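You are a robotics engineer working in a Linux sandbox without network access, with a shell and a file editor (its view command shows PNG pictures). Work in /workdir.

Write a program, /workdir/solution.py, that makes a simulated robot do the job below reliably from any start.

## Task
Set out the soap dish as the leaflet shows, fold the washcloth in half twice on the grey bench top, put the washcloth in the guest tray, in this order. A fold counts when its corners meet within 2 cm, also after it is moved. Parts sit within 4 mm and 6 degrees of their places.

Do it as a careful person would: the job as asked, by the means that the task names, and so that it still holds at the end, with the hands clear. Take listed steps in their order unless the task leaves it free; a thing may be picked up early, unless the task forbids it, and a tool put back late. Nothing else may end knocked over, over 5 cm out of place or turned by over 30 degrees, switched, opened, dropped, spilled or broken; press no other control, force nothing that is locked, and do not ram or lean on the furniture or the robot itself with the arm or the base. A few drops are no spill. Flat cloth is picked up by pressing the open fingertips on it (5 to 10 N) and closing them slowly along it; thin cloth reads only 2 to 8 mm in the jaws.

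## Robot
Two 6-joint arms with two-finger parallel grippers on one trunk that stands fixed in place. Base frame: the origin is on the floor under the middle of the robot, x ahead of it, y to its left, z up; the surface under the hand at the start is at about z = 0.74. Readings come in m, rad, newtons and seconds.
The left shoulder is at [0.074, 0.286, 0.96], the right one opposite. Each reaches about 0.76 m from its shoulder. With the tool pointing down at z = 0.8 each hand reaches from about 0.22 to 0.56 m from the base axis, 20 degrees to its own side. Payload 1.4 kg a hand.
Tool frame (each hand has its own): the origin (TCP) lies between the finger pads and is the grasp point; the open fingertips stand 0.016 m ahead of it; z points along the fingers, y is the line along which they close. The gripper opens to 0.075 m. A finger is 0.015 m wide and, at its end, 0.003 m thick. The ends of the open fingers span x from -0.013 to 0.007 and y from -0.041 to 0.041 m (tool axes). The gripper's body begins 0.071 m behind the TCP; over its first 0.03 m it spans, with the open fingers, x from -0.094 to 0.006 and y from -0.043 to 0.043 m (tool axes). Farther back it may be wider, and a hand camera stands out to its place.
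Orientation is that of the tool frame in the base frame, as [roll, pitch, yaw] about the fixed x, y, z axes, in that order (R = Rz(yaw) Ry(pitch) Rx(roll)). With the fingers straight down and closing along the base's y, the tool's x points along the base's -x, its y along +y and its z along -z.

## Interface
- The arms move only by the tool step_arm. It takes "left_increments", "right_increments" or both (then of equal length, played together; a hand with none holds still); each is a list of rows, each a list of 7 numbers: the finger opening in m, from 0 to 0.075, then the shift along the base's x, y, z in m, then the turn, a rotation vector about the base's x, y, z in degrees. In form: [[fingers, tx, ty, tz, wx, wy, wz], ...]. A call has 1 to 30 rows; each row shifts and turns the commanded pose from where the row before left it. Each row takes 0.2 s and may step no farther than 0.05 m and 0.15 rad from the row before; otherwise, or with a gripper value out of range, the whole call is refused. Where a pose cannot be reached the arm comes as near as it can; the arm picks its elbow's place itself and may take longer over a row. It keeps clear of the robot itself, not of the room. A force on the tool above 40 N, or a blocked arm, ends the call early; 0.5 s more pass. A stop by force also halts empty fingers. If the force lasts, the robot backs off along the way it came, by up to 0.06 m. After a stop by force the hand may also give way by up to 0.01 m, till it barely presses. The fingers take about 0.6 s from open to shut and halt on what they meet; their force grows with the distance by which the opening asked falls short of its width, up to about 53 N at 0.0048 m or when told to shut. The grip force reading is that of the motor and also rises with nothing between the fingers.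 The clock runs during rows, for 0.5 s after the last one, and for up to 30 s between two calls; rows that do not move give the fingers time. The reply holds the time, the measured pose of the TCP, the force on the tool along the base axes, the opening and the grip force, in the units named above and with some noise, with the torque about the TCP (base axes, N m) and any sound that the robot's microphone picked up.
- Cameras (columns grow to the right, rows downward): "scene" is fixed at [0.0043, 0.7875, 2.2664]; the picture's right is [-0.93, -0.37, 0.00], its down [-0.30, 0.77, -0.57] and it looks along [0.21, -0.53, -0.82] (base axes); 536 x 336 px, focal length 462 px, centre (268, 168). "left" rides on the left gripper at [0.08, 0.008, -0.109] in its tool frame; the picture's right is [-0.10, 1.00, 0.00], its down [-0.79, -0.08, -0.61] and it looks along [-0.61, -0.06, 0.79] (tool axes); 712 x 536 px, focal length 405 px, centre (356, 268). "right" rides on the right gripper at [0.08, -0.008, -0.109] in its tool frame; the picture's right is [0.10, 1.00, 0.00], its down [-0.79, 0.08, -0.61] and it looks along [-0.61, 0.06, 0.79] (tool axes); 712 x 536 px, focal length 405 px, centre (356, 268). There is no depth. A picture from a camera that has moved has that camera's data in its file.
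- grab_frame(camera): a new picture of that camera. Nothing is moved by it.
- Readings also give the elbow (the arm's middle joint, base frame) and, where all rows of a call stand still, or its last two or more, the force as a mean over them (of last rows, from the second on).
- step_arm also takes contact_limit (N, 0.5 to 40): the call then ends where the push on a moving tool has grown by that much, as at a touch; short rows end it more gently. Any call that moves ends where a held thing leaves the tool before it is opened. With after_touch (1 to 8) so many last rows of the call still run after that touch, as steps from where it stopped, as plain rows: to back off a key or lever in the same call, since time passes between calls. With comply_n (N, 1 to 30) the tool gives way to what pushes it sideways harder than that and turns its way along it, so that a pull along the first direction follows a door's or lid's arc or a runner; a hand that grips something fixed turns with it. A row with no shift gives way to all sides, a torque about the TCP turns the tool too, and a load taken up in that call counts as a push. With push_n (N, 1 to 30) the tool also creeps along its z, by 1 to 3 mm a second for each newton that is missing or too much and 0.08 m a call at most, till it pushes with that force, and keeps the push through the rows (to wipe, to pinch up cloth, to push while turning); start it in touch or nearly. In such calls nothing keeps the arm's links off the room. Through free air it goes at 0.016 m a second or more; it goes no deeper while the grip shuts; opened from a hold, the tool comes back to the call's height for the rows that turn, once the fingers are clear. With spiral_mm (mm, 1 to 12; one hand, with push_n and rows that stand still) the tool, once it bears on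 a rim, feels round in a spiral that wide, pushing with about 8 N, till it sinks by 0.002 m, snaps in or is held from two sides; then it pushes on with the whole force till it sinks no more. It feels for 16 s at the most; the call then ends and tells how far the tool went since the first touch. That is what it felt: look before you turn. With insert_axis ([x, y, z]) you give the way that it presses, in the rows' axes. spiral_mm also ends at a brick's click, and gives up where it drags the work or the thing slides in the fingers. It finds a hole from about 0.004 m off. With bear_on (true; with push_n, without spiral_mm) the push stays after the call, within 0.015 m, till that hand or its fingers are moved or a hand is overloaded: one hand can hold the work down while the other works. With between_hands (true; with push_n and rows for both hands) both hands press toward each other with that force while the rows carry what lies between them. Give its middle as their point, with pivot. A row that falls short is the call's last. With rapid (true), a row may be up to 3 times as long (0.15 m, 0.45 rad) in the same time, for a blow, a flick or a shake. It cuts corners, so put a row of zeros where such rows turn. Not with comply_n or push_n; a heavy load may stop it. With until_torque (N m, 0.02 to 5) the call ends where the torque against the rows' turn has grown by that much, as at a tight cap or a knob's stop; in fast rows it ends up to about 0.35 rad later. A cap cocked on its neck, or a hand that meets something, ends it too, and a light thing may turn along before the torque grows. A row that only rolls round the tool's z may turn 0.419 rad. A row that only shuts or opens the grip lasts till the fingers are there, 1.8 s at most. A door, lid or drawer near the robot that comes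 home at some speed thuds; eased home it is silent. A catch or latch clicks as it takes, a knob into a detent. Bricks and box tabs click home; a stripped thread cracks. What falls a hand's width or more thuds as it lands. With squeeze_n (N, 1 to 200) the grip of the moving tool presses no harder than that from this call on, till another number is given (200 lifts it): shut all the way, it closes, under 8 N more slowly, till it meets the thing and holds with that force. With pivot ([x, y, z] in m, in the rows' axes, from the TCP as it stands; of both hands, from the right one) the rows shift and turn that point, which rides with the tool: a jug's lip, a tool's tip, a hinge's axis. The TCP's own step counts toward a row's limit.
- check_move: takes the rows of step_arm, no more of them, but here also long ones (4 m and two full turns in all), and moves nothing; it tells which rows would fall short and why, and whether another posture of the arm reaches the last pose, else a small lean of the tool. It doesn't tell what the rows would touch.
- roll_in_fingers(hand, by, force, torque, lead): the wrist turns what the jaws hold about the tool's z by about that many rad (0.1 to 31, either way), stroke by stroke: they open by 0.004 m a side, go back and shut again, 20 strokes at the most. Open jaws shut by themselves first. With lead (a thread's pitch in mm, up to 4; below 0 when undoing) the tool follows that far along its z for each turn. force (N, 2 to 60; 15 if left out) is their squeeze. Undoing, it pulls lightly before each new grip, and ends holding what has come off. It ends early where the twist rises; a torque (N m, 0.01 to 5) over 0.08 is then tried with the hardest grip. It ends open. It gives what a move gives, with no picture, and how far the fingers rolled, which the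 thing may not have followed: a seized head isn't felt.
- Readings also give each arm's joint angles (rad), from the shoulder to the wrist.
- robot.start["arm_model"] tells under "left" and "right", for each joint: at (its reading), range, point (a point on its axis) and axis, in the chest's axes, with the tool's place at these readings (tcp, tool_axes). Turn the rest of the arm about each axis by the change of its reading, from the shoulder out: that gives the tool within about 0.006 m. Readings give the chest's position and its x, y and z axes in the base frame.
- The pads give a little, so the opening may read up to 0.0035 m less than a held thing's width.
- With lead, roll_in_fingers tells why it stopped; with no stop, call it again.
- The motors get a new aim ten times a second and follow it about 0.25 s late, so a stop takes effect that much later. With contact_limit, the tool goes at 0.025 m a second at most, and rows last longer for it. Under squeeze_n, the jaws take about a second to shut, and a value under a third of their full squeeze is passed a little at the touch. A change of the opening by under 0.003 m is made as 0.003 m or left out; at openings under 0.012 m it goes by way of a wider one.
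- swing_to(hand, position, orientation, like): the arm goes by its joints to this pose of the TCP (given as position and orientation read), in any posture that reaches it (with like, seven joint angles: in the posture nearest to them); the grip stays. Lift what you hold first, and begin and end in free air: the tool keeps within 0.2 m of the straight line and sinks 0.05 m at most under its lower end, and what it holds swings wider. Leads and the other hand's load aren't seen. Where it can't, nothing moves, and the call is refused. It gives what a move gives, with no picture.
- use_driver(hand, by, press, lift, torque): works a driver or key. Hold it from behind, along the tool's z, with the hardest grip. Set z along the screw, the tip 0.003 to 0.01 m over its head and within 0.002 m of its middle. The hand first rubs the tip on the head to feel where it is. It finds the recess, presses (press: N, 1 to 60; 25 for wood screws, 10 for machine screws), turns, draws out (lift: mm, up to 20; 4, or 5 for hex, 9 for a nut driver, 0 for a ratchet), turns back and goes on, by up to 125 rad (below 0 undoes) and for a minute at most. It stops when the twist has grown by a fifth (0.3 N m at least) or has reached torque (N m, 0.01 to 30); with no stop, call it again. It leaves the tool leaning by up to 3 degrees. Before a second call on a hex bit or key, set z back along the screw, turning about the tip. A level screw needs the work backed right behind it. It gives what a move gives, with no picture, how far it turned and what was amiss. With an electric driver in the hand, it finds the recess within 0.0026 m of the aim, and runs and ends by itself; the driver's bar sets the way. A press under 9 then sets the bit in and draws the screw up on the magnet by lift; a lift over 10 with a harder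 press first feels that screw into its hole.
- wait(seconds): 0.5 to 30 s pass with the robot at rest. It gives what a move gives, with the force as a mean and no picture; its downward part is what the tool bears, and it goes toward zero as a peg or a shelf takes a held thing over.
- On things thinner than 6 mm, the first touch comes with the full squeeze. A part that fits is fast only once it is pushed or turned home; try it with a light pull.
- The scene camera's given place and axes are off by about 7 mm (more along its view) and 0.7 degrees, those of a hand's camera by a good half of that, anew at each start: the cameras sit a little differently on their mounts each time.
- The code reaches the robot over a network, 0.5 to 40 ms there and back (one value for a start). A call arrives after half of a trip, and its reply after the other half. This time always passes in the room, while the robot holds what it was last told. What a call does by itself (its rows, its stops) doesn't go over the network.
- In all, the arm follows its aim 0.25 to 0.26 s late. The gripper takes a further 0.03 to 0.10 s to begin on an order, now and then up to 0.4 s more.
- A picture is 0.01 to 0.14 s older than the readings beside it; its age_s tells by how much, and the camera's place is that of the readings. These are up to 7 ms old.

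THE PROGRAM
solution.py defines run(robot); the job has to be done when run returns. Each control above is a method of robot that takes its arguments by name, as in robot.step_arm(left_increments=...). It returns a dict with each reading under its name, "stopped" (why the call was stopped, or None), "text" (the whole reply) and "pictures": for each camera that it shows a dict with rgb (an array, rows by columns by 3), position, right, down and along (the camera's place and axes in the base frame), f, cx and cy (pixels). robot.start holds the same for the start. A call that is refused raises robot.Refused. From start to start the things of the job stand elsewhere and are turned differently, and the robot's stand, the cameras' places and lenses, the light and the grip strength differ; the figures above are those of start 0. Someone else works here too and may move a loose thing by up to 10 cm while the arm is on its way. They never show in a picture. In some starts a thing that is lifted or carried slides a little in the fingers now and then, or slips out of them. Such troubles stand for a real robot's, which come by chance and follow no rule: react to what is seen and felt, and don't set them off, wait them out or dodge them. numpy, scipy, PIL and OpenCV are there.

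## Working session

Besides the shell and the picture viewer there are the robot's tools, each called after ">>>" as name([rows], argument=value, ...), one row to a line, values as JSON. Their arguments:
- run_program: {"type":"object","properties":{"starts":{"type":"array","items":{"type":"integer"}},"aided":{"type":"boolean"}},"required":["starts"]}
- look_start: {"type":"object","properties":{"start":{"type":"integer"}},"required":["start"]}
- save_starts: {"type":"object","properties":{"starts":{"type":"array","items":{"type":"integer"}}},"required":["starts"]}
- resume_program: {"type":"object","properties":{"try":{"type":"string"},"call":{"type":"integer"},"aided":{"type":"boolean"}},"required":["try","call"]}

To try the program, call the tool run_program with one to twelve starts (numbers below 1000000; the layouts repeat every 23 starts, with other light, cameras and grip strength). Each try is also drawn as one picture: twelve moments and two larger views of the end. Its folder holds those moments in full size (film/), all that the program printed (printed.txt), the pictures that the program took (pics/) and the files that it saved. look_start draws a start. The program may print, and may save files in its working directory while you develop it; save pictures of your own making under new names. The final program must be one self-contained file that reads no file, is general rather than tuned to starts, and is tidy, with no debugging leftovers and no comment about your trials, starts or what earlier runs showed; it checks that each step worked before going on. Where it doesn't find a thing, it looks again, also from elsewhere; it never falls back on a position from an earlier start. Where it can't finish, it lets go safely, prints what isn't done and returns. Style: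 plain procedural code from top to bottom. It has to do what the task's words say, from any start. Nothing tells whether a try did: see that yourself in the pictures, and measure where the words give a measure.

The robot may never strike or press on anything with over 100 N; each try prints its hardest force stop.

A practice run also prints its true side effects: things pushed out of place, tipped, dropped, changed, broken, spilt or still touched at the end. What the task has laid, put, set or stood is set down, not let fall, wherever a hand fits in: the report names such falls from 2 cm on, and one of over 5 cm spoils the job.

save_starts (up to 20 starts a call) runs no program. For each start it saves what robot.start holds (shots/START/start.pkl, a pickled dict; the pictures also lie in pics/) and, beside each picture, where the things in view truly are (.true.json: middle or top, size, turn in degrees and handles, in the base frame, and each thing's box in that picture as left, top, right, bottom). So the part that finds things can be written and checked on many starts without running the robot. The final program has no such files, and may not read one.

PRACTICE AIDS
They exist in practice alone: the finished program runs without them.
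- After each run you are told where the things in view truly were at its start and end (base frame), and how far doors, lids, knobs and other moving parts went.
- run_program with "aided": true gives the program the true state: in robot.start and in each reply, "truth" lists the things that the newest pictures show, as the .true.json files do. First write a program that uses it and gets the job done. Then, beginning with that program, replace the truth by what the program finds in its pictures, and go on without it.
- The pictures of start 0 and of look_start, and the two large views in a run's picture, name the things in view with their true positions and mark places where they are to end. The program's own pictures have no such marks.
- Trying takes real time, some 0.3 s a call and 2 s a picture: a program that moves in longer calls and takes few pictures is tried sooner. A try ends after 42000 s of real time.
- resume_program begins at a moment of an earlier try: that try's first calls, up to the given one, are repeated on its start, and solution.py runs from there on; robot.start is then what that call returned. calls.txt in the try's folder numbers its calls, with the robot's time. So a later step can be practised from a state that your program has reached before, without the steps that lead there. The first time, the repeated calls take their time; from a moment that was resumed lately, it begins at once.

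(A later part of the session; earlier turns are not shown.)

```bash
cd /workdir; sed -n 420,720p src/50_cloth.py; cat src/60_job.py
```

```text
# ------------------------------------------------------------------ folding the cloth

def box_near(outline, box):
    """The box as a closer look shows it, if it still lies there."""
    seen = outline and box_of(outline, yaw_of(box["pose"][1]))
    dbg("box near", bx(seen))
    return seen if seen and np.linalg.norm(seen["pose"][0] - box["pose"][0]) < 0.03 else None


def close_box(hand, box, folds):
    """The box of a cloth with so many folds as a close picture from this hand shows it, or None."""
    middle, ARM[hand]["grip"] = box["pose"][0], 0.0
    swing = yaw_of(box["pose"][1]) - bearing(hand, middle)
    view = go_look(hand, middle, 0.14 + 0.6 * box["size"].max(), swing, -12 * DEG, above=16 * DEG)
    return view and box_near(cloth_outline([view], middle, EDGE_LEVEL[folds]), box)


def side_grip(hand, box):
    """The pose for a pinch at the middle of the box's left or right side."""
    side = 1 if hand == "left" else -1
    axes = box["pose"][1]
    point = box["corners"][[2, 3] if hand == "left" else [0, 1]].mean(0) + axes @ [0.0046, -side * 0.02, 0]
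    return pinch_pose(hand, point, yaw_of(axes) - side * np.pi / 2, 12 * DEG)


def pinch_sides(box, opening):
    poses = {}
    for hand in HANDS:
        pose = side_grip(hand, box)
        seen = pose and box_near(hover_over(hand, pose, opening), box)
        poses[hand] = seen and side_grip(hand, seen)
        if not poses[hand]:
            return None
    dbg("fold 1 at", [ps(p) for p in poses.values()])
    if pinch(poses):
        dbg("pinched", cloth_log("pinched"), look("left") and look("right") and "")
        return poses
    return release(HANDS)


def fold_first(box):
    """Pinches the flat cloth at the middle of both sides, lifts it till the halves hang together, and lays it down."""
    opening = 0.05
    poses = pinch_sides(box, opening)
    if not poses:
        return False
    length = SIDE / 2 - opening / 2 + 0.003
    glide([shifted(poses, (length + 0.025) * UP)])
    half = np.linalg.norm(poses["left"][0] - poses["right"][0]) / 2 + 0.001
    middle = fold_place()
    ends = {hand: tipped((middle + side * half * Y, tool_axes(-side * np.pi / 2, 12 * DEG)), X, 30 * DEG)
            for hand, side in zip(HANDS, (1, -1))}
    return drape(ends, -X, path_onto_bench(length, 0.006))


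def slide(hand, grip, frame, goal, thickness):
    """Presses the open fingertips on the cloth and slides it, so that frame comes to goal."""
    ARM[hand]["grip"] = 0.07
    travel(hand, raised(grip, 0.05), 0.84)
    poise({hand: raised(grip, thickness + 0.007)})
    move({hand: raised(grip, thickness - 0.002)}, 0.005, touching=True)
    press([hand], 3)
    held = compose(inverse(frame), raised(grip, hand_pose(hand)[0][2] - grip[0][2]))
    beyond = goal[0] + 0.007 * unit(goal[0] - frame[0]), goal[1]
    count = 2 + int(apart(frame, beyond, 0.1) / 0.008)
    poses = [compose(between(frame, beyond, (i + 1) / count), held) for i in range(count)]
    dbg("slide room", joints_for(hand, poses)[1].min())
    follow({hand: [lifted_joints(hand, pose) for pose in poses]}, push=3)
    back_off(hand, 0.06)


def over_the_edge(box):
    """Slides the strip till its left end stands out over the bench's edge, and gives its box there."""
    for _ in range(5):
        box = close_box("left", box, 1)
        if not box:
            return None
        axes, end, edge = box["pose"][1], box["corners"][[2, 3]].mean(0), BENCH["left"]
        dbg("overhang", end[1] - edge, edge)
        if 0.02 < end[1] - edge < 0.04 and abs(yaw_of(axes)) < 6 * DEG and abs(end[0] - fold_place()[0] - 0.055) < 0.02:
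            return box
        goal = flat_pose(fold_place()[0] + 0.055, edge + 0.033 - box["size"][1] / 2, BENCH_Z, 0)
        slide("left", (end - 0.065 * axes[:, 1], axes @ tool_axes(-np.pi / 2, 5 * DEG)), box["pose"], goal, 0.006)
        box = box | {"pose": goal}
    return None


def fold_second(box):
    """Takes both layers of the strip's end where it stands out over the edge, and lays it on the other end."""
    box = over_the_edge(box)
    if not box:
        return False
    corners, way = box["corners"], -box["pose"][1][:, 1]
    start, end = (corners[far] + 0.058 * unit(corners[near] - corners[far]) for far, near in ((2, 3), (1, 0)))
    radius = SIDE / 2 - 0.018
    for tilt, lean in product(np.array([55, 50, 45]) * DEG, np.array([10, 15, 20, 25]) * DEG):
        upright = tool_axes(yaw_of(box["pose"][1]), lean)
        grip = tipped((start + 0.018 * way + 0.005 * UP, upright), way, tilt)
        if in_reach("left", [grip, (grip[0] - 0.05 * way, grip[1])], 0.08):
            break
    dbg("end grip", tilt / DEG, lean / DEG)
    ARM["left"]["grip"] = 0.07
    travel("left", (grip[0] - 0.05 * way + 0.01 * UP, grip[1]), 0.84)
    poise({"left": grip})
    shut_slowly(["left"])
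    ARM["left"]["grip"] = 0.0
    dbg("end gripped", look("left") and "", cloth_log("gripped"))
    if ARM["left"]["width"] < 0.0015:
        release(["left"])
        return False
    arc = [(-0.97, 0.25, -45), (-0.5, 0.72, -15), (0, 0.85, 10), (0.5, 0.68, 30), (0.85, 0.38, 45)]
    stops = [((start + end) / 2 + radius * (along * way + height * UP), tilt) for along, height, tilt in arc]
    stops.append((end - 0.008 * way + 0.018 * UP, 50))
    glide([{"left": tipped((point, upright), -way, tilt * DEG)} for point, tilt in stops], 0.013)
    dbg("end down", look("left") and "", cloth_log("down"))
    held = holds_cloth(["left"])
    release(["left"], 0.016)
    return held


def fold_again(outline, folds):
    """Makes the next fold of a cloth that has so many, anew if the fingers miss it. Gives its outline after that."""
    for _ in range(3):
        (fold_first, fold_second)[folds](box_of(outline))
        outline = find_cloth(folds + 1)
        if not outline or not lies_folded(box_of(outline), folds, 1.5):
            break
    return outline


def fold_twice():
    """Gives the box of the neatly folded cloth, or None. After a fold that comes out askew it begins anew."""
    outline, doubts = find_cloth(), []
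    for slack in (1.0, 1.0, 1.15, 1.3, 1.5):
        outline = lay_flat(outline, doubts)
        checkpoint("flat")
        outline = outline and fold_again(outline, 0)
        checkpoint("half")
        if outline and lies_folded(box_of(outline), 1, slack):
            outline = fold_again(outline, 1)
            checkpoint("quarter")
        if not outline:
            break
        box = box_of(outline)
        if lies_folded(box, 2, slack):
            return box
        fold_ends = box["corners"][[0, 3] if box["size"][1] > 0.2 else [0, 2, 3]]
        doubts = [(end, 6) for end in fold_ends]
    return None


# ------------------------------------------------------------------ bringing the cloth to the tray

def well_middle():
    return compose(THINGS["tray"], flat_pose(0, WELL_Y, TRAY_FLOOR, 0))[0]


def edge_grip(hand, point, inwards, tilt, opening=0.0):
    """The pose of a hand that points along inwards with one finger over the other, the lower one's tip at this point."""
    point = point + opening / 2 * (np.cos(tilt * DEG) * inwards + np.sin(tilt * DEG) * UP)
    return {hand: tipped((point, tool_axes(np.arctan2(-inwards[0], inwards[1]))), inwards, tilt * DEG)}


def grip_all_layers(hand):
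    """Shuts the fingers on an edge of the folded cloth, and tells whether it is as thick as it should be."""
    shut_slowly([hand])
    ARM[hand]["grip"] = 0.0
    dbg("layers", hand, ARM[hand]["width"], look(hand) and "", corner_log(hand + " shut"))
    return ARM[hand]["width"] > 0.006


def take_near_side(box):
    """Slides a finger of the left hand along the bench top under the folded cloth's near side, and grips that."""
    inwards, ARM["left"]["grip"] = box["pose"][1][:, 0], 0.06
    edge = box["corners"][0] + 0.03 * box["pose"][1][:, 1]

    def at(depth, height):
        return edge_grip("left", edge + depth * inwards + height * UP, inwards, 45, 0.06)

    travel("left", at(-0.014, 0.03)["left"], 0.84)
    poise(at(-0.01, 0.01))
    move(at(-0.01, 0.001), 0.005, touching=True)
    press(["left"], 1.5)
    dbg("on bench", pinch_log(at(-0.01, 0.002)))
    move(at(0.006, 0.001 + hand_pose("left")[0][2] - at(0, 0)["left"][0][2]), 0.005, touching=True)
    dbg("under", pinch_log(at(0.006, 0.002)), look("left") and "")
    return grip_all_layers("left")


def take_right_side(box):
    """The left hand lifts the near side, so that the right side gapes, and lays it on a finger of the right hand."""
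    (ahead, inwards, _), low = box["pose"][1].T, hand_pose("left")
    edge = box["corners"][1] - 0.06 * ahead

    def at(depth, height, opening=0.07):
        return edge_grip("right", edge + depth * inwards + height * UP, inwards, 62, opening)

    glide([{"left": (low[0] + 0.06 * UP + 0.015 * ahead + 0.008 * inwards, low[1])}], 0.012)
    ARM["right"]["grip"] = 0.07
    travel("right", at(-0.03, 0.02)["right"], 0.84)
    poise(at(-0.012, 0.003))
    dbg("before", pinch_log(at(-0.012, 0.003)), look("right") and "", corner_log("propped"))
    if not holds_cloth(["left"]):
        return False
    move(at(0.03, 0.003), 0.007, touching=True)
    dbg("in", pinch_log(at(0.03, 0.003)), look("right") and "")
    glide([{"left": (low[0] - 0.008 * ahead, low[1])}], 0.012)
    ARM["right"]["grip"] = 0.045
    move(at(0.022, 0.006, 0.045), 0.004, touching=True)
    return grip_all_layers("right")


def take_folded(box):
    """Lifts the folded cloth by all four layers of its right side, which keeps their corners together."""
    right = close_box("right", box, 2)
    left = right and close_box("left", right, 2)
    if not left:
        return False
    held = take_near_side(left) and take_right_side(right)
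    release(["left"], 0.04)
    park("left")
    if not held:
        release(["right"], 0.045)
        return False
    start, inwards = hand_pose("right")[0], right["pose"][1][:, 1]
    glide([edge_grip("right", start + 0.045 * UP + 0.005 * inwards, inwards, 62),
           edge_grip("right", np.r_[(start + 0.05 * inwards)[:2], BENCH_Z + 0.205], inwards, 10)], 0.014)
    dbg("hanging", look("right") and "", corner_log("hanging"))
    return holds_cloth(["right"])


def path_into_tray():
    """The right hand's way that lowers the hanging cloth at one side of the compartment and draws it across,
    steep enough to clear the soap dish. Of the four such ways it is the one that the arm follows best."""
    path = ((-0.085, 0.2, 10), (-0.07, 0.135, 12), (-0.028, 0.095, 22), (0.008, 0.055, 35), (0.04, 0.022, 35))
    plans = []
    for angle in np.arange(4) * np.pi / 2:
        way = THINGS["tray"][1] @ heading(angle)
        middle = well_middle() + 0.009 * np.cross(UP, way)
        stops = [edge_grip("right", middle + along * way + up * UP, -way, tilt) for along, up, tilt in path]
        misses = [apart(tip_pose("right", lifted_joints("right", stop["right"])), stop["right"]) for stop in stops]
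        plans.append((np.mean(misses), stops))
    dbg("ways", [round(float(p[0]) / 0.06 / DEG) for p in plans], "tray yaw", round(yaw_of(THINGS["tray"][1]) / DEG))
    return min(plans, key=lambda plan: plan[0])[1]


def lay_in_tray():
    stops = path_into_tray()
    glide(stops[:1], 0.016, rest=3)
    if holds_cloth(["right"]):
        glide(stops[1:], 0.011)
        dbg("laid", pinch_log(stops[-1]), look("right") and "", corner_log("laid"))
        release(["right"], 0.03)


def cloth_at_tray():
    """The cloth's outline, if it lies in the tray's compartment or half over its wall."""
    well, ARM["right"]["grip"] = well_middle(), 0.0
    views = [go_look("right", well, 0.28, swing, -15 * DEG, above=16 * DEG) for swing in (-0.4, 0.4)]
    found = measure(views[0], "tray", THINGS["tray"], 0.12)
    note_tray(found["pose"] if found else THINGS["tray"])
    well = well_middle()
    outline = cloth_outline([view for view in views if view], well, TRAY_FLOOR + EDGE_LEVEL[2], 0.17)
    dbg("BOX tray", bx(outline and box_of(outline)), "well", well, outline and overhang(outline), cloth_log("tray"))
    return outline if outline and np.linalg.norm(outline["middle"] - well) < 0.11 else None


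def overhang(outline):
    """How far the cloth stands out of the tray's compartment."""
    return abs((outline["points"] - well_middle()[:2]) @ THINGS["tray"][1][:2, :2]).max() - WELL / 2


def draw_in(outline):
    """Slides cloth that lies partly on the tray's wall to the middle of the compartment."""
    well = well_middle()
    shift = (well - outline["middle"]) * [1, 1, 0]
    point = well - shift + 0.045 * unit(shift)
    yaw = bearing("right", point)
    grip = pinch_pose("right", point, yaw + wrap(np.arctan2(shift[1], shift[0]) - yaw, np.pi), 5 * DEG)
    if grip:
        slide("right", grip, (point, LEVEL), (point + shift, LEVEL), 0.012)


def put_in_tray(box):
    """Brings the folded cloth into the tray. Gives its outline there, or None if it lost its shape on the way."""
    for _ in range(4):
        find_tray_with("right")
        if take_folded(box):
            lay_in_tray()
            outline = cloth_at_tray()
            for _ in range(2):
                if outline and overhang(outline) > 0.003:
                    draw_in(outline)
                    outline = cloth_at_tray()
            if outline:
                return outline
        outline = find_cloth(2)
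        box = outline and box_of(outline, yaw_of(box["pose"][1]))
        if not box or not lies_folded(box, 2, 1.5):
            break
    return None


# ------------------------------------------------------------------ the job

def see_to_cloth():
    """Folds the cloth and lays it in the tray; if it gets there untidy, takes it out and begins anew.
    Tells what is left undone, or None."""
    for last in (False, False, True):
        box = fold_twice()
        if not box:
            return "the washcloth isn't folded, nor in the tray"
        outline = put_in_tray(box)
        checkpoint("stowed")
        if outline and overhang(outline) < 0.006 and lies_folded(box_of(outline), 2, 1.3):
            return None
        if outline and not last:
            shake_out(outline)
    return "the washcloth doesn't lie neatly folded in the tray"


def do_job():
    """Takes the steps in their order. Tells what is left undone, or None."""
    if not survey():
        return "the tray or a part of the soap dish wasn't found, so nothing is set out or folded"
    checkpoint("survey")
    for name in PARTS:
        if not set_out(name):
            return f"the {name} isn't in its place, and the washcloth isn't folded, nor in the tray"
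        checkpoint(name)
    checkpoint("parts")
    undone = see_to_cloth()
    if not (is_seated("soap", 1.6) or is_seated("soap", 1.6) or set_out("soap")):
        return "the soap isn't in its place" + (f", and {undone}" if undone else "")
    return undone


def clear_hands():
    """Sets down whatever a hand still holds, and takes both hands away."""
    for hand in HANDS:
        if ARM[hand]["grip"] == 0 and ARM[hand]["width"] > 0.002:
            position, axes = hand_pose(hand)
            move({hand: (np.r_[position[:2], BENCH_Z + 0.008], axes)}, 0.01, touching=True, contact_limit=10)
            let_go(hand)
    for hand in HANDS:
        park(hand)


def run(robot):
    set_up(robot)
    try:
        undone = do_job()
    except robot.Refused as refusal:
        undone = f"the job was broken off, because a call was refused ({refusal})"
    clear_hands()
    print(f"Not done: {undone}." if undone else "The soap dish is set out, and the folded washcloth lies in the tray.")
```

```bash
cd /workdir; cat src/40_parts.py
```

```text
# ------------------------------------------------------------------ choosing how to take a part

LEANS = np.arange(-20, 36, 5) * DEG
SIDES = (0, -3, 3, -6, 6)   # sideways tilts that a grip may have, in degrees
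GRIP_HEIGHT = {"dish": 0.008, "rest": 0.011, "soap": 0.009}   # of the fingertips above a part's foot
SEAT = {"dish": TRAY_FLOOR, "rest": TRAY_FLOOR + 0.004, "soap": TRAY_FLOOR + 0.026}   # its foot in the tray
RIM = {"dish": DECK, "rest": TRAY_FLOOR + 0.0185, "soap": TRAY_FLOOR + 0.026}          # what it has to clear


def grip_on(name, lean, flip=0.0, side=0.0, height=0.0):
    """The fingertips' pose in a part's own frame."""
    return (max(height, GRIP_HEIGHT[name]) + 0.007 * abs(np.sin(lean))) * UP, tool_axes(flip, lean, side)


def grip_costs(hand, name, poses, sides=(0,), spare=0.0):
    """For each pose of a part and each lean: the cost of the best grip in reach, and its flip and side tilt.
    It costs more where a joint has less room than spare."""
    choices = np.array([(flip, side * DEG) for flip in (0, np.pi) for side in sides])
    grips = [grip_on(name, lean, *choice) for lean in LEANS for choice in choices]
    tips = [compose(pose, grip) for pose in poses for grip in grips]
    room = np.minimum(joints_for(hand, tips)[1], joints_for(hand, [raised(tip, 0.035) for tip in tips])[1])
    room = room.reshape(len(poses), len(LEANS), len(choices))
    costs = (abs(choices[:, 1]) / (2 * DEG) + ((LEANS[:, None] - 5 * DEG) / (22 * DEG)) ** 2
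             + np.where(room > 0.015, 0.1 / (abs(room) + 0.05) + 20 * np.maximum(spare - room, 0), np.inf))
    return costs.min(2), choices[costs.argmin(2)]


def clearance(without):
    """For each cell of the grid, how far it is to the bench's edges and to all things but this one."""
    free = ~BENCH["taken"] & (bench_margin(GRID) > -0.015)
    for name in THINGS.keys() - {without}:
        free &= beside(name) > 0
    return ndimage.distance_transform_edt(free) * CELL


def seat_of(name, tray):
    return compose(tray, flat_pose(0, POCKET_Y, SEAT[name], 0))


def at_seat(name):
    return np.linalg.norm((THINGS[name][0] - seat_of(name, THINGS["tray"])[0])[:2]) < 0.02


def plan_carry(name):
    """The hand and lean for a part, and the free spot to take it to first if it can't go to the tray at once."""
    take = {hand: grip_costs(hand, name, [THINGS[name]], SIDES)[0][0] for hand in HANDS}
    put = grip_costs("right", name, [seat_of(name, THINGS["tray"])], SIDES + (-9, 9))[0][0]
    put += np.maximum(LEANS - 15 * DEG, 0) / (2.5 * DEG)   # with more lean the camera sees too little of the seat
    plans = [((take["right"] + put).min(), "right", LEANS[(take["right"] + put).argmin()], None)]
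    free = clearance(name)[::10, ::10]
    cells = GRID[::10, ::10]
    near = (free > 0.055) & (cells[..., 0] < 0.58) & (cells[..., 1] > THINGS["tray"][0][1])
    near &= np.linalg.norm(cells - ARM["right"]["point"][0][:2], axis=2) < 0.62
    spots = [flat_pose(*cell, BENCH_Z, yaw) for cell in cells[near] for yaw in np.arange(0, np.pi, 15 * DEG)]
    if spots and plans[0][0] > 3.5 and not at_seat(name):
        there = {hand: grip_costs(hand, name, spots, spare=0.18)[0] for hand in HANDS}
        onwards = (there["right"] + put).min(1) + np.repeat(0.1 / np.minimum(free[near], 0.08), 12)
        for hand in HANDS:
            costs = take[hand] + there[hand] + onwards[:, None]
            spot, lean = np.unravel_index(costs.argmin(), costs.shape)
            plans.append((costs.min() + 2, hand, LEANS[lean], spots[spot]))
    cost, *plan = min(plans, key=lambda plan: plan[0])
    dbg("plan", name, [(round(float(p[0]), 1), p[1], round(p[2] / DEG), p[3] and ps(p[3])) for p in plans])
    return plan if np.isfinite(cost) else None


# ------------------------------------------------------------------ moving a part

def holds(hand, name):
    return abs(ARM[hand]["width"] - SHAPES[name]["size"][1] + 0.001) < 0.006


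def take_part(hand, name, lean):
    """Grips a part and lifts it a little. Gives its pose in the hand, or None."""
    pose, again = THINGS[name], at_seat(name)
    flip, side = grip_costs(hand, name, [pose], SIDES + (-9, 9))[1][0, abs(LEANS - lean).argmin()]
    height = RIM[name] + 0.003 + BENCH_Z - pose[0][2] if again else 0.0
    grip = grip_on(name, lean, flip, side, height)
    park(OTHER[hand])
    ARM[hand]["grip"] = OPEN if again else min(OPEN, SHAPES[name]["size"][1] + 0.02)
    travel(hand, raised(compose(pose, grip), 0.045), 0.85)
    for above in (0.022, 0.0):
        found = measure(still_look(hand), name, pose, 0.02)
        if found and apart(found["pose"], pose) < 0.025:
            pose = found["pose"] if pose[1][2, 2] < np.cos(15 * DEG) else levelled(found["pose"], found["pose"][0][2])
        elif not again:
            return back_off(hand)
        dbg("take", name, ps(pose), "hand", ps(hand_pose(hand)))
        move({hand: raised(compose(pose, grip), above)}, 0.008, 0.0015)
    MARKS.pop(name, None)
    dbg("grip at", (hand_pose(hand)[0] - compose(pose, grip)[0]) * 1000, miss(hand, compose(pose, grip)))
    set_grip(hand, 0.0, 8, squeeze_n=25)
    dbg("width", ARM[hand]["width"])
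    if not holds(hand, name):
        return let_go(hand)
    held = compose(inverse(hand_pose(hand)), pose)
    move({hand: raised(hand_pose(hand), 0.03)}, 0.01)
    upright = inverse(grip_on(name, lean, flip))
    return part_in_hand(still_look(hand), name, (held[0] * [1, 0, 1], upright[1])) or let_go(hand)


def part_in_hand(view, name, held, thorough=True):
    """Measures anew how a part lies in the hand; None if it is gone."""
    if not holds(view["camera"], name):
        return None
    part, spread = compose(view["hand"], held), np.r_[0.005, 0.003, 0.003, 1.5 * DEG, 5 * DEG, 2 * DEG]
    slips = ((0, 0), (-0.01, 0), (0.01, 0), (0, -0.2), (0, 0.2))
    for count, share in ((1, 0.6), (5, 0.42))[thorough:]:
        starts = [compose(part, (shift * X, turn(pitch * Y))) for shift, pitch in slips[:count]]
        found = best_fit(view, name, starts, spread, 0.005, {}, share, 15)
        if found:
            dbg("held", name, compose(inverse(part), found["pose"])[0] * 1000, turn_of(part[1].T @ found["pose"][1]) / DEG)
            return compose(inverse(view["hand"]), found["pose"])
    return held


def let_go(hand):
    set_grip(hand, OPEN, 4)
    back_off(hand)


def hand_for(hand, goal, held):
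    """The fingertips' pose that puts the held part at the goal, tipped sideways if it is out of reach otherwise."""
    for side in (0, -2, 2, -4, 4, -6, 6, -9, 9):
        tipped = goal[0] + 0.029 * abs(side) * DEG * UP, goal[1] @ turn(side * DEG * X)
        pose = compose(tipped, inverse(held))
        if in_reach(hand, [pose, raised(pose, 0.02)], 0.005):
            return pose
    return None


def carry(hand, name, held, goal, height):
    """Takes the held part to this height over the goal, turned the way that is in reach. Gives that goal."""
    def ease(end):
        pose = compose(end, inverse(held))
        facing = abs(wrap(yaw_of(pose[1]) + np.pi - bearing(hand, end[0]))) < 2.1
        return joints_for(hand, [pose])[1][0] + (hand_for(hand, end, held) is not None) + facing

    goal = max(goal, compose(goal, flat_pose(0, 0, 0, np.pi)), key=ease)
    end = raised(hand_for(hand, goal, held) or compose(goal, inverse(held)), height)
    way = np.array([tip_pose(hand, q)[0][:2] for q in np.linspace(ARM[hand]["q"], lifted_joints(hand, end), 12)])
    clear = (np.linalg.norm(GRID[BENCH["taken"]] - way[:, None], axis=2) < 0.06).sum() < 50
    travel(hand, end, 0.797 if clear else 0.83)   # low, in case it slips
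    THINGS[name] = compose(hand_pose(hand), held)
    return goal


def set_on_bench(hand, name, held, spot):
    """Sets the held part down at a spot, or beside it if something has come to lie there."""
    for _ in range(4):
        spot = carry(hand, name, held, spot, 0.025)
        held = part_in_hand(still_look(hand), name, held)
        if not held:
            break
        THINGS[name] = spot
        move({hand: raised(compose(spot, inverse(held)), -0.005)}, 0.005, touching=True)
        dbg("set on bench", compose(hand_pose(hand), held)[0][2] - BENCH_Z)
        if compose(hand_pose(hand), held)[0][2] < BENCH_Z + 0.008:
            break
        BENCH["taken"] |= np.linalg.norm(GRID - spot[0][:2], axis=2) < 0.04
        cells = GRID[clearance(name) > 0.055]
        spot = np.r_[min(cells, key=lambda cell: np.linalg.norm(cell - spot[0][:2] + [0.02, 0])), BENCH_Z], spot[1]
    let_go(hand)
    return bool(held)


def draw_pose(hand, name, outwards, behind):
    """The pose of the shut fingertips behind a part or on it, and their tilt; None if that is out of reach."""
    (position, axes), size = THINGS[name], SHAPES[name]["size"]
    if behind:
        spot = position + (size[1] / 2 + 0.022) * outwards + 0.012 * UP
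    else:
        spot = position - 0.2 * size[0] * axes[:, 0] * (axes[:, 0] @ outwards)
        spot[2] += 0.007 if name == "dish" else size[2] + 0.003
    yaw = bearing(hand, spot)
    for tilt in np.arange(*((24, 47) if behind else (15, 66)), 2) * DEG:
        # Far out the hand lies so low that its camera has to be at its side.
        for roll in [wrap(yaw_of(axes) - yaw, np.pi)] if tilt < 47 * DEG else [-np.pi / 2, np.pi / 2]:
            pose = tipped((spot, tool_axes(yaw + roll)), heading(yaw), tilt)
            if in_reach(hand, [pose, raised(pose, 0.02)], 0.15 if tilt < 40 * DEG else 0.0):
                return pose, tilt
    return None


def plan_draw(name):
    """How to slide a part into reach: the hand, its pose, the shift, and whether it hooks behind the part.
    A pressed fingertip draws a part along its length only, since sideways it would tip it over."""
    (position, axes), free, plans = THINGS[name], clearance(name), []
    lengths = np.array([0.04, 0.06, 0.08, 0.1])
    for angle in np.arange(0, 360, 15):
        outwards, behind = axes @ heading(angle * DEG), name != "dish" and angle % 180 == 90
        if outwards[0] < 0.2 or not (behind or name == "dish" or abs(wrap(angle, 180)) <= 30):
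            continue
        ends = [(position - length * outwards, axes) for length in lengths]
        room = np.minimum.accumulate([free[tuple(((end[0][:2] - GRID[0, 0]) // CELL).astype(int))] for end in ends])
        costs = np.min([grip_costs(hand, name, ends)[0].min(1) for hand in HANDS] + [np.full(4, 12.0)], axis=0)
        costs += lengths / 0.04 + np.maximum(0.05 - room, 0) / 0.005 + 2 * abs(np.sin(angle * DEG))
        for hand in HANDS:
            start = draw_pose(hand, name, outwards, behind)
            if start and outwards @ heading(bearing(hand, position)) > 0.3:
                plans.append((costs.min() + (start[1] / (25 * DEG)) ** 2, hand, start[0],
                              -(lengths[costs.argmin()] + 0.01) * outwards, behind))
    dbg("draws", [(round(float(p[0]), 1), p[1], p[3][:2].round(3).tolist(), p[4]) for p in sorted(plans, key=lambda p: p[0])[:3]])
    return min(plans, key=lambda plan: plan[0])[1:] if plans else None


def draw_nearer(name):
    """Slides a part that is out of reach towards the robot with the shut fingertips."""
    plan, (position, axes) = plan_draw(name), THINGS[name]
    if not plan:
        return
    hand, pose, shift, behind = plan
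    park(OTHER[hand])
    ARM[hand]["grip"] = OPEN
    travel(hand, (pose[0] - (0.075 if behind else 0.045) * pose[1][:, 2] + 0.02 * UP, pose[1]), 0.85)
    found = measure(still_look(hand), name, THINGS[name], 0.02)
    if not found:
        return back_off(hand)
    pose = pose[0] + found["pose"][0] - position, pose[1]
    set_grip(hand, 0.0, 4, squeeze_n=25)
    move({hand: raised(pose, 0.022 if behind else 0.008)}, 0.01, 0.003)
    move({hand: pose}, 0.005, touching=True)
    if not behind:
        press([hand], 4)
    dbg("draw", name, hand, shift, ps(hand_pose(hand)), pose[0], pose[1][:, 2])
    end = (pose if behind else hand_pose(hand))[0] + shift
    move({hand: (end, pose[1])}, 0.005, touching=True, push=0 if behind else 4)
    dbg("drawn", ps(hand_pose(hand)))
    if behind:
        move({hand: raised((end - 0.008 * unit(shift), pose[1]), 0.02)}, 0.008)
    move({hand: (hand_pose(hand)[0] - 0.02 * pose[1][:, 2] + 0.04 * UP, pose[1])}, 0.01)
    set_grip(hand, OPEN, 3)
    MARKS.pop(name, None)
    THINGS[name] = position + shift - 0.01 * unit(shift), axes


# ------------------------------------------------------------------ seating a part

LEVEL = np.eye(3)


def around(name, tray, part=None):
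    """The tray and the parts that come before this one, in their places; also this one, if its pose is given."""
    things = {"tray": tray} | {other: seat_of(other, tray) for other in PARTS[:PARTS.index(name)]}
    return things | {name: part} if part else things


def without(things, name):
    return {other: pose for other, pose in things.items() if other != name}


def tray_in_view(view, things, anew):
    """The tray's pose as a close picture shows it; with anew it may have been shifted a little."""
    tray, spread = things["tray"], np.r_[0.003, 0.003, 0.002, 0.5 * DEG, 0.5 * DEG, 0.7 * DEG] * (2 if anew else 0.5)
    starts = [tray]
    if anew:
        starts += [compose(tray, (shift, LEVEL)) for shift in (0.012 * Y, -0.012 * Y, 0.008 * X, -0.008 * X)]
    found = best_fit(view, "tray", starts, spread, 0.007 if anew else 0.0025, without(things, "tray"), 0.5, 40)
    dbg("tray in view", found and (compose(inverse(tray), found["pose"])[0] * 1000, turn_of(tray[1].T @ found["pose"][1]) / DEG))
    return found and found["pose"]


def tray_by_dish(view, things, anew):
    """The tray's pose as the dish in its pocket shows it."""
    spread = np.r_[0.003, 0.003, 0.002, 0.5 * DEG, 0.5 * DEG, 0.7 * DEG] * (1.5 if anew else 0.5)
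    found = best_fit(view, "dish", [things["dish"]], spread, 0.005 if anew else 0.003, without(things, "dish"), 0.55, 22)
    dbg("dish in view", found and (compose(inverse(things["dish"]), found["pose"])[0] * 1000, turn_of(things["dish"][1].T @ found["pose"][1]) / DEG))
    return found and compose(found["pose"], inverse(flat_pose(0, POCKET_Y, SEAT["dish"], 0)))


def look_at_seat(hand, name, job, anew=False):
    """Measures the held part and its seat in one picture and notes them in job; False if one of them is gone."""
    view = still_look(hand)
    job["held"] = part_in_hand(view, name, job["held"], anew)
    if not job["held"]:
        return False
    part, seen = compose(view["hand"], job["held"]), None
    if anew or name == "dish":
        seen = tray_in_view(view, around(name, job["tray"], part), anew)
    if name != "dish":
        seen = tray_by_dish(view, around(name, seen or job["tray"], part), anew) or seen
    job["tray"] = seen or job["tray"]
    seat = seat_of(name, job["tray"])
    if name == "soap":
        seat = compose(seat, (ASKEW["rest"][:3] * [0.6, 0.6, 0], yaw_matrix(0.6 * ASKEW["rest"][5])))
    job.update(part=part, seat=turned_like(seat, part))
    job["lies"] = compose(inverse(job["seat"]), part)
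    dbg("lies", name, job["lies"][0] * 1000, turn_of(job["lies"][1]) / DEG, true_lie(name))
    return bool(seen) or not anew


def hand_over_seat(hand, job, lie):
    """The fingertips' pose that gives the held part this pose in its seat's frame."""
    goal = compose(job["seat"], lie)
    return hand_for(hand, goal, job["held"]) or compose(goal, inverse(job["held"]))


def hover(hand, name, job, lie):
    move({hand: hand_over_seat(hand, job, lie)}, 0.008, 0.0015)
    return look_at_seat(hand, name, job)


def line_up(hand, name, job, lie, within):
    """Nudges the held part, at its present height, till the pictures show it over this place."""
    for _ in range(4):
        shift = job["seat"][1] @ (lie[0] - job["lies"][0]) * [1, 1, 0]
        yaw = wrap(yaw_of(lie[1]) - yaw_of(job["lies"][1]))
        astray = np.linalg.norm([*shift, 0.04 * yaw])
        if astray < within:
            break
        if astray > 0.006:
            move({hand: (hand_pose(hand)[0] + shift, yaw_matrix(yaw) @ hand_pose(hand)[1])}, 0.008, 0.0015)
        else:
            nudge(hand, job["part"][0], shift, yaw)
        if not look_at_seat(hand, name, job):
            return False
    return True


def sink(hand, name, job, heights):
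    """Lowers the held part straight down, by way of these heights over its seat, and looks where it has got to."""
    start, height = hand_pose(hand), job["lies"][0][2]
    for lower in heights:
        settle(hand, raised(start, lower - height), 0.0011)
    return look_at_seat(hand, name, job)


def lower_dish(hand, job):
    """Dips a corner of the dish into the pocket and slides it against both walls. Let go, it then drops in."""
    half = SHAPES["dish"]["size"] / 2

    def dipped(corner, height, gap=0.0045):
        axes, low = turn([-8 * DEG * corner[1], 5 * DEG * corner[0], 0]), corner * half
        return low - axes @ low - gap * corner + height * UP, axes

    def ease(corner):
        poses = [compose(compose(job["seat"], dipped(corner, 0.005, gap)), inverse(job["held"])) for gap in (0.0045, -0.006)]
        return min(*joints_for(hand, poses)[1], 0.1) - max(np.arccos(-poses[0][1][2, 2]) - 25 * DEG, 0) / 4

    def depth():
        return compose(job["lies"], (corner * half, LEVEL))[0][2]

    corner = max((x * X + y * Y for x in (1, -1) for y in (1, -1)), key=ease)
    over, inside = dipped(corner, 0.012), dipped(corner, 0.0022)
    dbg("corner", corner, ease(corner), over[0] * 1000)
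    for _ in range(3):
        if not (hover(hand, "dish", job, over) and line_up(hand, "dish", job, over, 0.0015)
                and sink(hand, "dish", job, [inside[0][2]])):
            return
        if depth() < 0.0048:
            break
    for beyond in (0.003, 0.007, 0.012):
        short = (corner * -job["lies"][0])[:2]
        dbg("low corner", depth() * 1000, short * 1000)
        if short.max() < 0.0002 or depth() > 0.0065:
            break
        way = corner * np.r_[np.maximum(short, 0) + np.where(short > 0.0002, beyond, 0.002), 0]
        nudge(hand, job["part"][0], job["seat"][1] @ way * [1, 1, 0] + (0.0025 - depth()) * UP)
        if not look_at_seat(hand, "dish", job, True):
            break


def lower_rest(hand, job):
    """Lowers the rest till it is well inside the dish, with the fingertips still above the rim."""
    depth, aim = RIM["rest"] - SEAT["rest"], 0.0
    for _ in range(4):
        over = aim * X + (depth + 0.003) * UP, LEVEL
        if not (hover(hand, "rest", job, over) and line_up(hand, "rest", job, over, 0.001)):
            return
        before = job["held"]
        if not sink(hand, "rest", job, [depth, 0.0065]):
            return
        risen = (before[1].T @ job["held"][1])[2, 0]   # its front end, if the rim has tipped it in the fingers
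        if abs(risen) > 0.07:
            aim -= 0.002 * np.sign(risen)
        elif job["lies"][0][2] < depth - 0.004:
            line_up(hand, "rest", job, (0 * X, LEVEL), 0.0013)
            return


def lower_soap(hand, job):
    over = 0.005 * UP, LEVEL
    if hover(hand, "soap", job, over) and line_up(hand, "soap", job, over, 0.0015) and sink(hand, "soap", job, [0.0015]):
        line_up(hand, "soap", job, over, 0.0011)


def set_in_tray(hand, name, held):
    """Takes the held part to its seat, lines it up in pictures that show both, lowers it and lets go."""
    job, depth = {"held": held}, RIM[name] - SEAT[name]
    for last in (False, True):
        job["tray"] = THINGS["tray"]
        carry(hand, name, job["held"], seat_of(name, job["tray"]), depth + 0.035)
        if look_at_seat(hand, name, job, True) or not job["held"] or last:
            break
        back_off(hand)
        find_tray_with(OTHER[hand])
    if job["held"] and hover(hand, name, job, ((depth + 0.016) * UP, LEVEL)):
        {"dish": lower_dish, "rest": lower_rest, "soap": lower_soap}[name](hand, job)
    let_go(hand)
    if job["held"]:
        THINGS[name] = job["seat"]
        note_tray(job["tray"])
    return bool(job["held"])


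def note_tray(pose):
    """The tray slides easily; once it has, it is a new landmark."""
    if apart(pose, THINGS["tray"], 0.1) > 0.005:
        MARKS.pop("tray", None)
        THINGS["tray"] = levelled(pose, BENCH_Z)


def find_tray_with(hand):
    """Looks for the tray near its last place, with the hand that holds nothing."""
    guess = THINGS["tray"]
    for distance in (0.42, 0.36):
        found = measure(go_look(hand, guess[0], distance, lean=-20 * DEG, floor=0.88), "tray", guess, 0.14)
        if found:
            guess = found["pose"]
    note_tray(guess)
    park(hand)


def fits_at_seat(view, name):
    """Fits a part as if it sat in its seat, on the rim, and with each end or side on the rim.
    For each of these: the share of its edges that fit, and its shift and turn from the seat."""
    tray = tray_in_view(view, around(name, THINGS["tray"], seat_of(name, THINGS["tray"])), True)
    if not tray:
        return None
    note_tray(tray)
    if name != "dish":
        tray = tray_by_dish(view, around(name, tray, seat_of(name, tray)), True) or tray
    seat, rise, size = seat_of(name, tray), RIM[name] - SEAT[name], SHAPES[name]["size"]
    lies = [(0 * UP, LEVEL), (rise * UP, LEVEL)]
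    lies += [(0.004 * way + rise / 2 * UP, turn(np.cross(way, UP) * rise / abs(way @ size))) for way in (X, -X, Y, -Y)]
    spread = np.r_[0.003, 0.003, 0.002, 1.5 * DEG, 1.5 * DEG, 3 * DEG]
    fits = [fit(view, name, compose(seat, lie), spread, 0.005, around(name, tray)) for lie in lies]
    if not all(fits):
        return None
    lies = [compose(inverse(seat), found["pose"]) for found in fits]
    return np.array([np.r_[found["share"], lie[0], turn_of(lie[1])] for found, lie in zip(fits, lies)])


def is_seated(name, slack):
    """Looks from two sides whether a part sits in its place, and notes where it is; None if it doesn't show there."""
    tables = []
    for swing, lean in np.array([(15, -20), (-30, 10), (50, -5)]) * DEG:
        view = go_look("right", seat_of(name, THINGS["tray"])[0], 0.2, swing, lean, above=10 * DEG, floor=0.83)
        table = fits_at_seat(view, name) if view else None
        if table is not None:
            tables.append(table)
        elif not tables:
            find_tray_with("right")
        if len(tables) == 2:
            break
    if not tables:
        return None
    table = np.mean(tables, axis=0)
    best = table[np.argmax(table[:, 0] + 0.03 * (np.arange(len(table)) == 0))]
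    dbg("seated", name, len(tables), table[:, 0].round(2), best[1:4] * 1000, best[4:] / DEG, true_lie(name))
    if best[0] < {"dish": 0.5, "rest": 0.3, "soap": 0.42}[name]:
        return None
    ASKEW[name] = best[1:]
    THINGS[name] = compose(seat_of(name, THINGS["tray"]), (best[1:4], turn(best[4:])))
    astray = best[1:3] + {"dish": 0, "rest": 0.5 * ASKEW["dish"][:2], "soap": -0.5 * ASKEW["rest"][:2]}[name]
    within = {"dish": 0.0032, "rest": 0.003, "soap": 0.0024}[name]
    return bool(max(np.linalg.norm(astray) / within, best[3] / 0.0035, np.linalg.norm(best[4:6]) / (3.2 * DEG),
                    abs(best[6]) / (4 * DEG)) < slack)


def fit_aslant(view, name, place):
    """The best fit of a part that lies on something near this place, at any height and slope."""
    slopes = [LEVEL] + [turn(0.25 * axis) for axis in (X, -X, Y, -Y)]
    guesses = [pose for level in (0.008, 0.028) for pose in candidates([view], name, 2, place, 0.12, BENCH_Z + level)]
    starts = [(position, axes @ slope) for position, axes in guesses for slope in slopes]
    spread = np.r_[0.008, 0.008, 0.006, 6 * DEG, 6 * DEG, 5 * DEG]
    return starts and best_fit(view, name, starts, spread, 0.007, around(name, THINGS["tray"]), least_share(name, starts[0][0]), 30)


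def find_aslant(name, place):
    """Looks for a part that has fallen onto the tray or the cloth near this place, till two pictures agree on it."""
    hand, seen = nearest_hand(place), []
    for swing in np.array([-25, 35, -60, 5]) * DEG:
        view = go_look(hand, np.r_[place[:2], BENCH_Z + 0.02], 0.25, swing, above=10 * DEG)
        found = view and fit_aslant(view, name, place)
        if found and any(apart(turned_like(found["pose"], pose), pose, 0.04) < 0.012 for pose in seen):
            THINGS[name] = found["pose"]
            dbg("found aslant", name, ps(found["pose"]), np.arccos(found["pose"][1][2, 2]) / DEG)
            return True
        if found:
            seen.append(found["pose"])
            place = found["pose"][0]
        elif swing > 0 and not seen:
            break
    return False


def find_again(name):
    """Looks for a part that isn't in the hand: near its last place, then all over the bench, the tray and the cloth."""
    last, heap = THINGS[name], cloth_outline([look("scene")], work_place(), span=0.36)
    places = [seat_of(name, THINGS["tray"])[0], well_middle()] + ([heap["middle"]] if heap else [])
    if confirm(name, levelled(last, BENCH_Z)) or find_aslant(name, last[0]) or find(name):
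        return True
    return any(find_aslant(name, place) for place in places)


def bring_to_tray(name):
    """Takes a part from where it is to its seat, by way of a nearer spot if need be. Tells whether it may lie there."""
    for _ in range(12):
        plan = plan_carry(name)
        if plan:
            hand, lean, spot = plan
            held = take_part(hand, name, lean)
            if held and spot and set_on_bench(hand, name, held, spot):
                continue
            if held and not spot and set_in_tray(hand, name, held):
                return True
        else:
            draw_nearer(name)
        if at_seat(name):
            return True
        if not find_again(name):
            break
    return False


def set_out(name):
    """Sets a part in its place, and sets it anew while the pictures show it askew."""
    for slack in (1.0, 1.0, 1.0, 1.1, 1.2, 1.3, 1.5):
        if not bring_to_tray(name):
            break
        seated = is_seated(name, slack)
        if seated:
            return True
        if seated is None and not find_again(name):
            break
    return False
```

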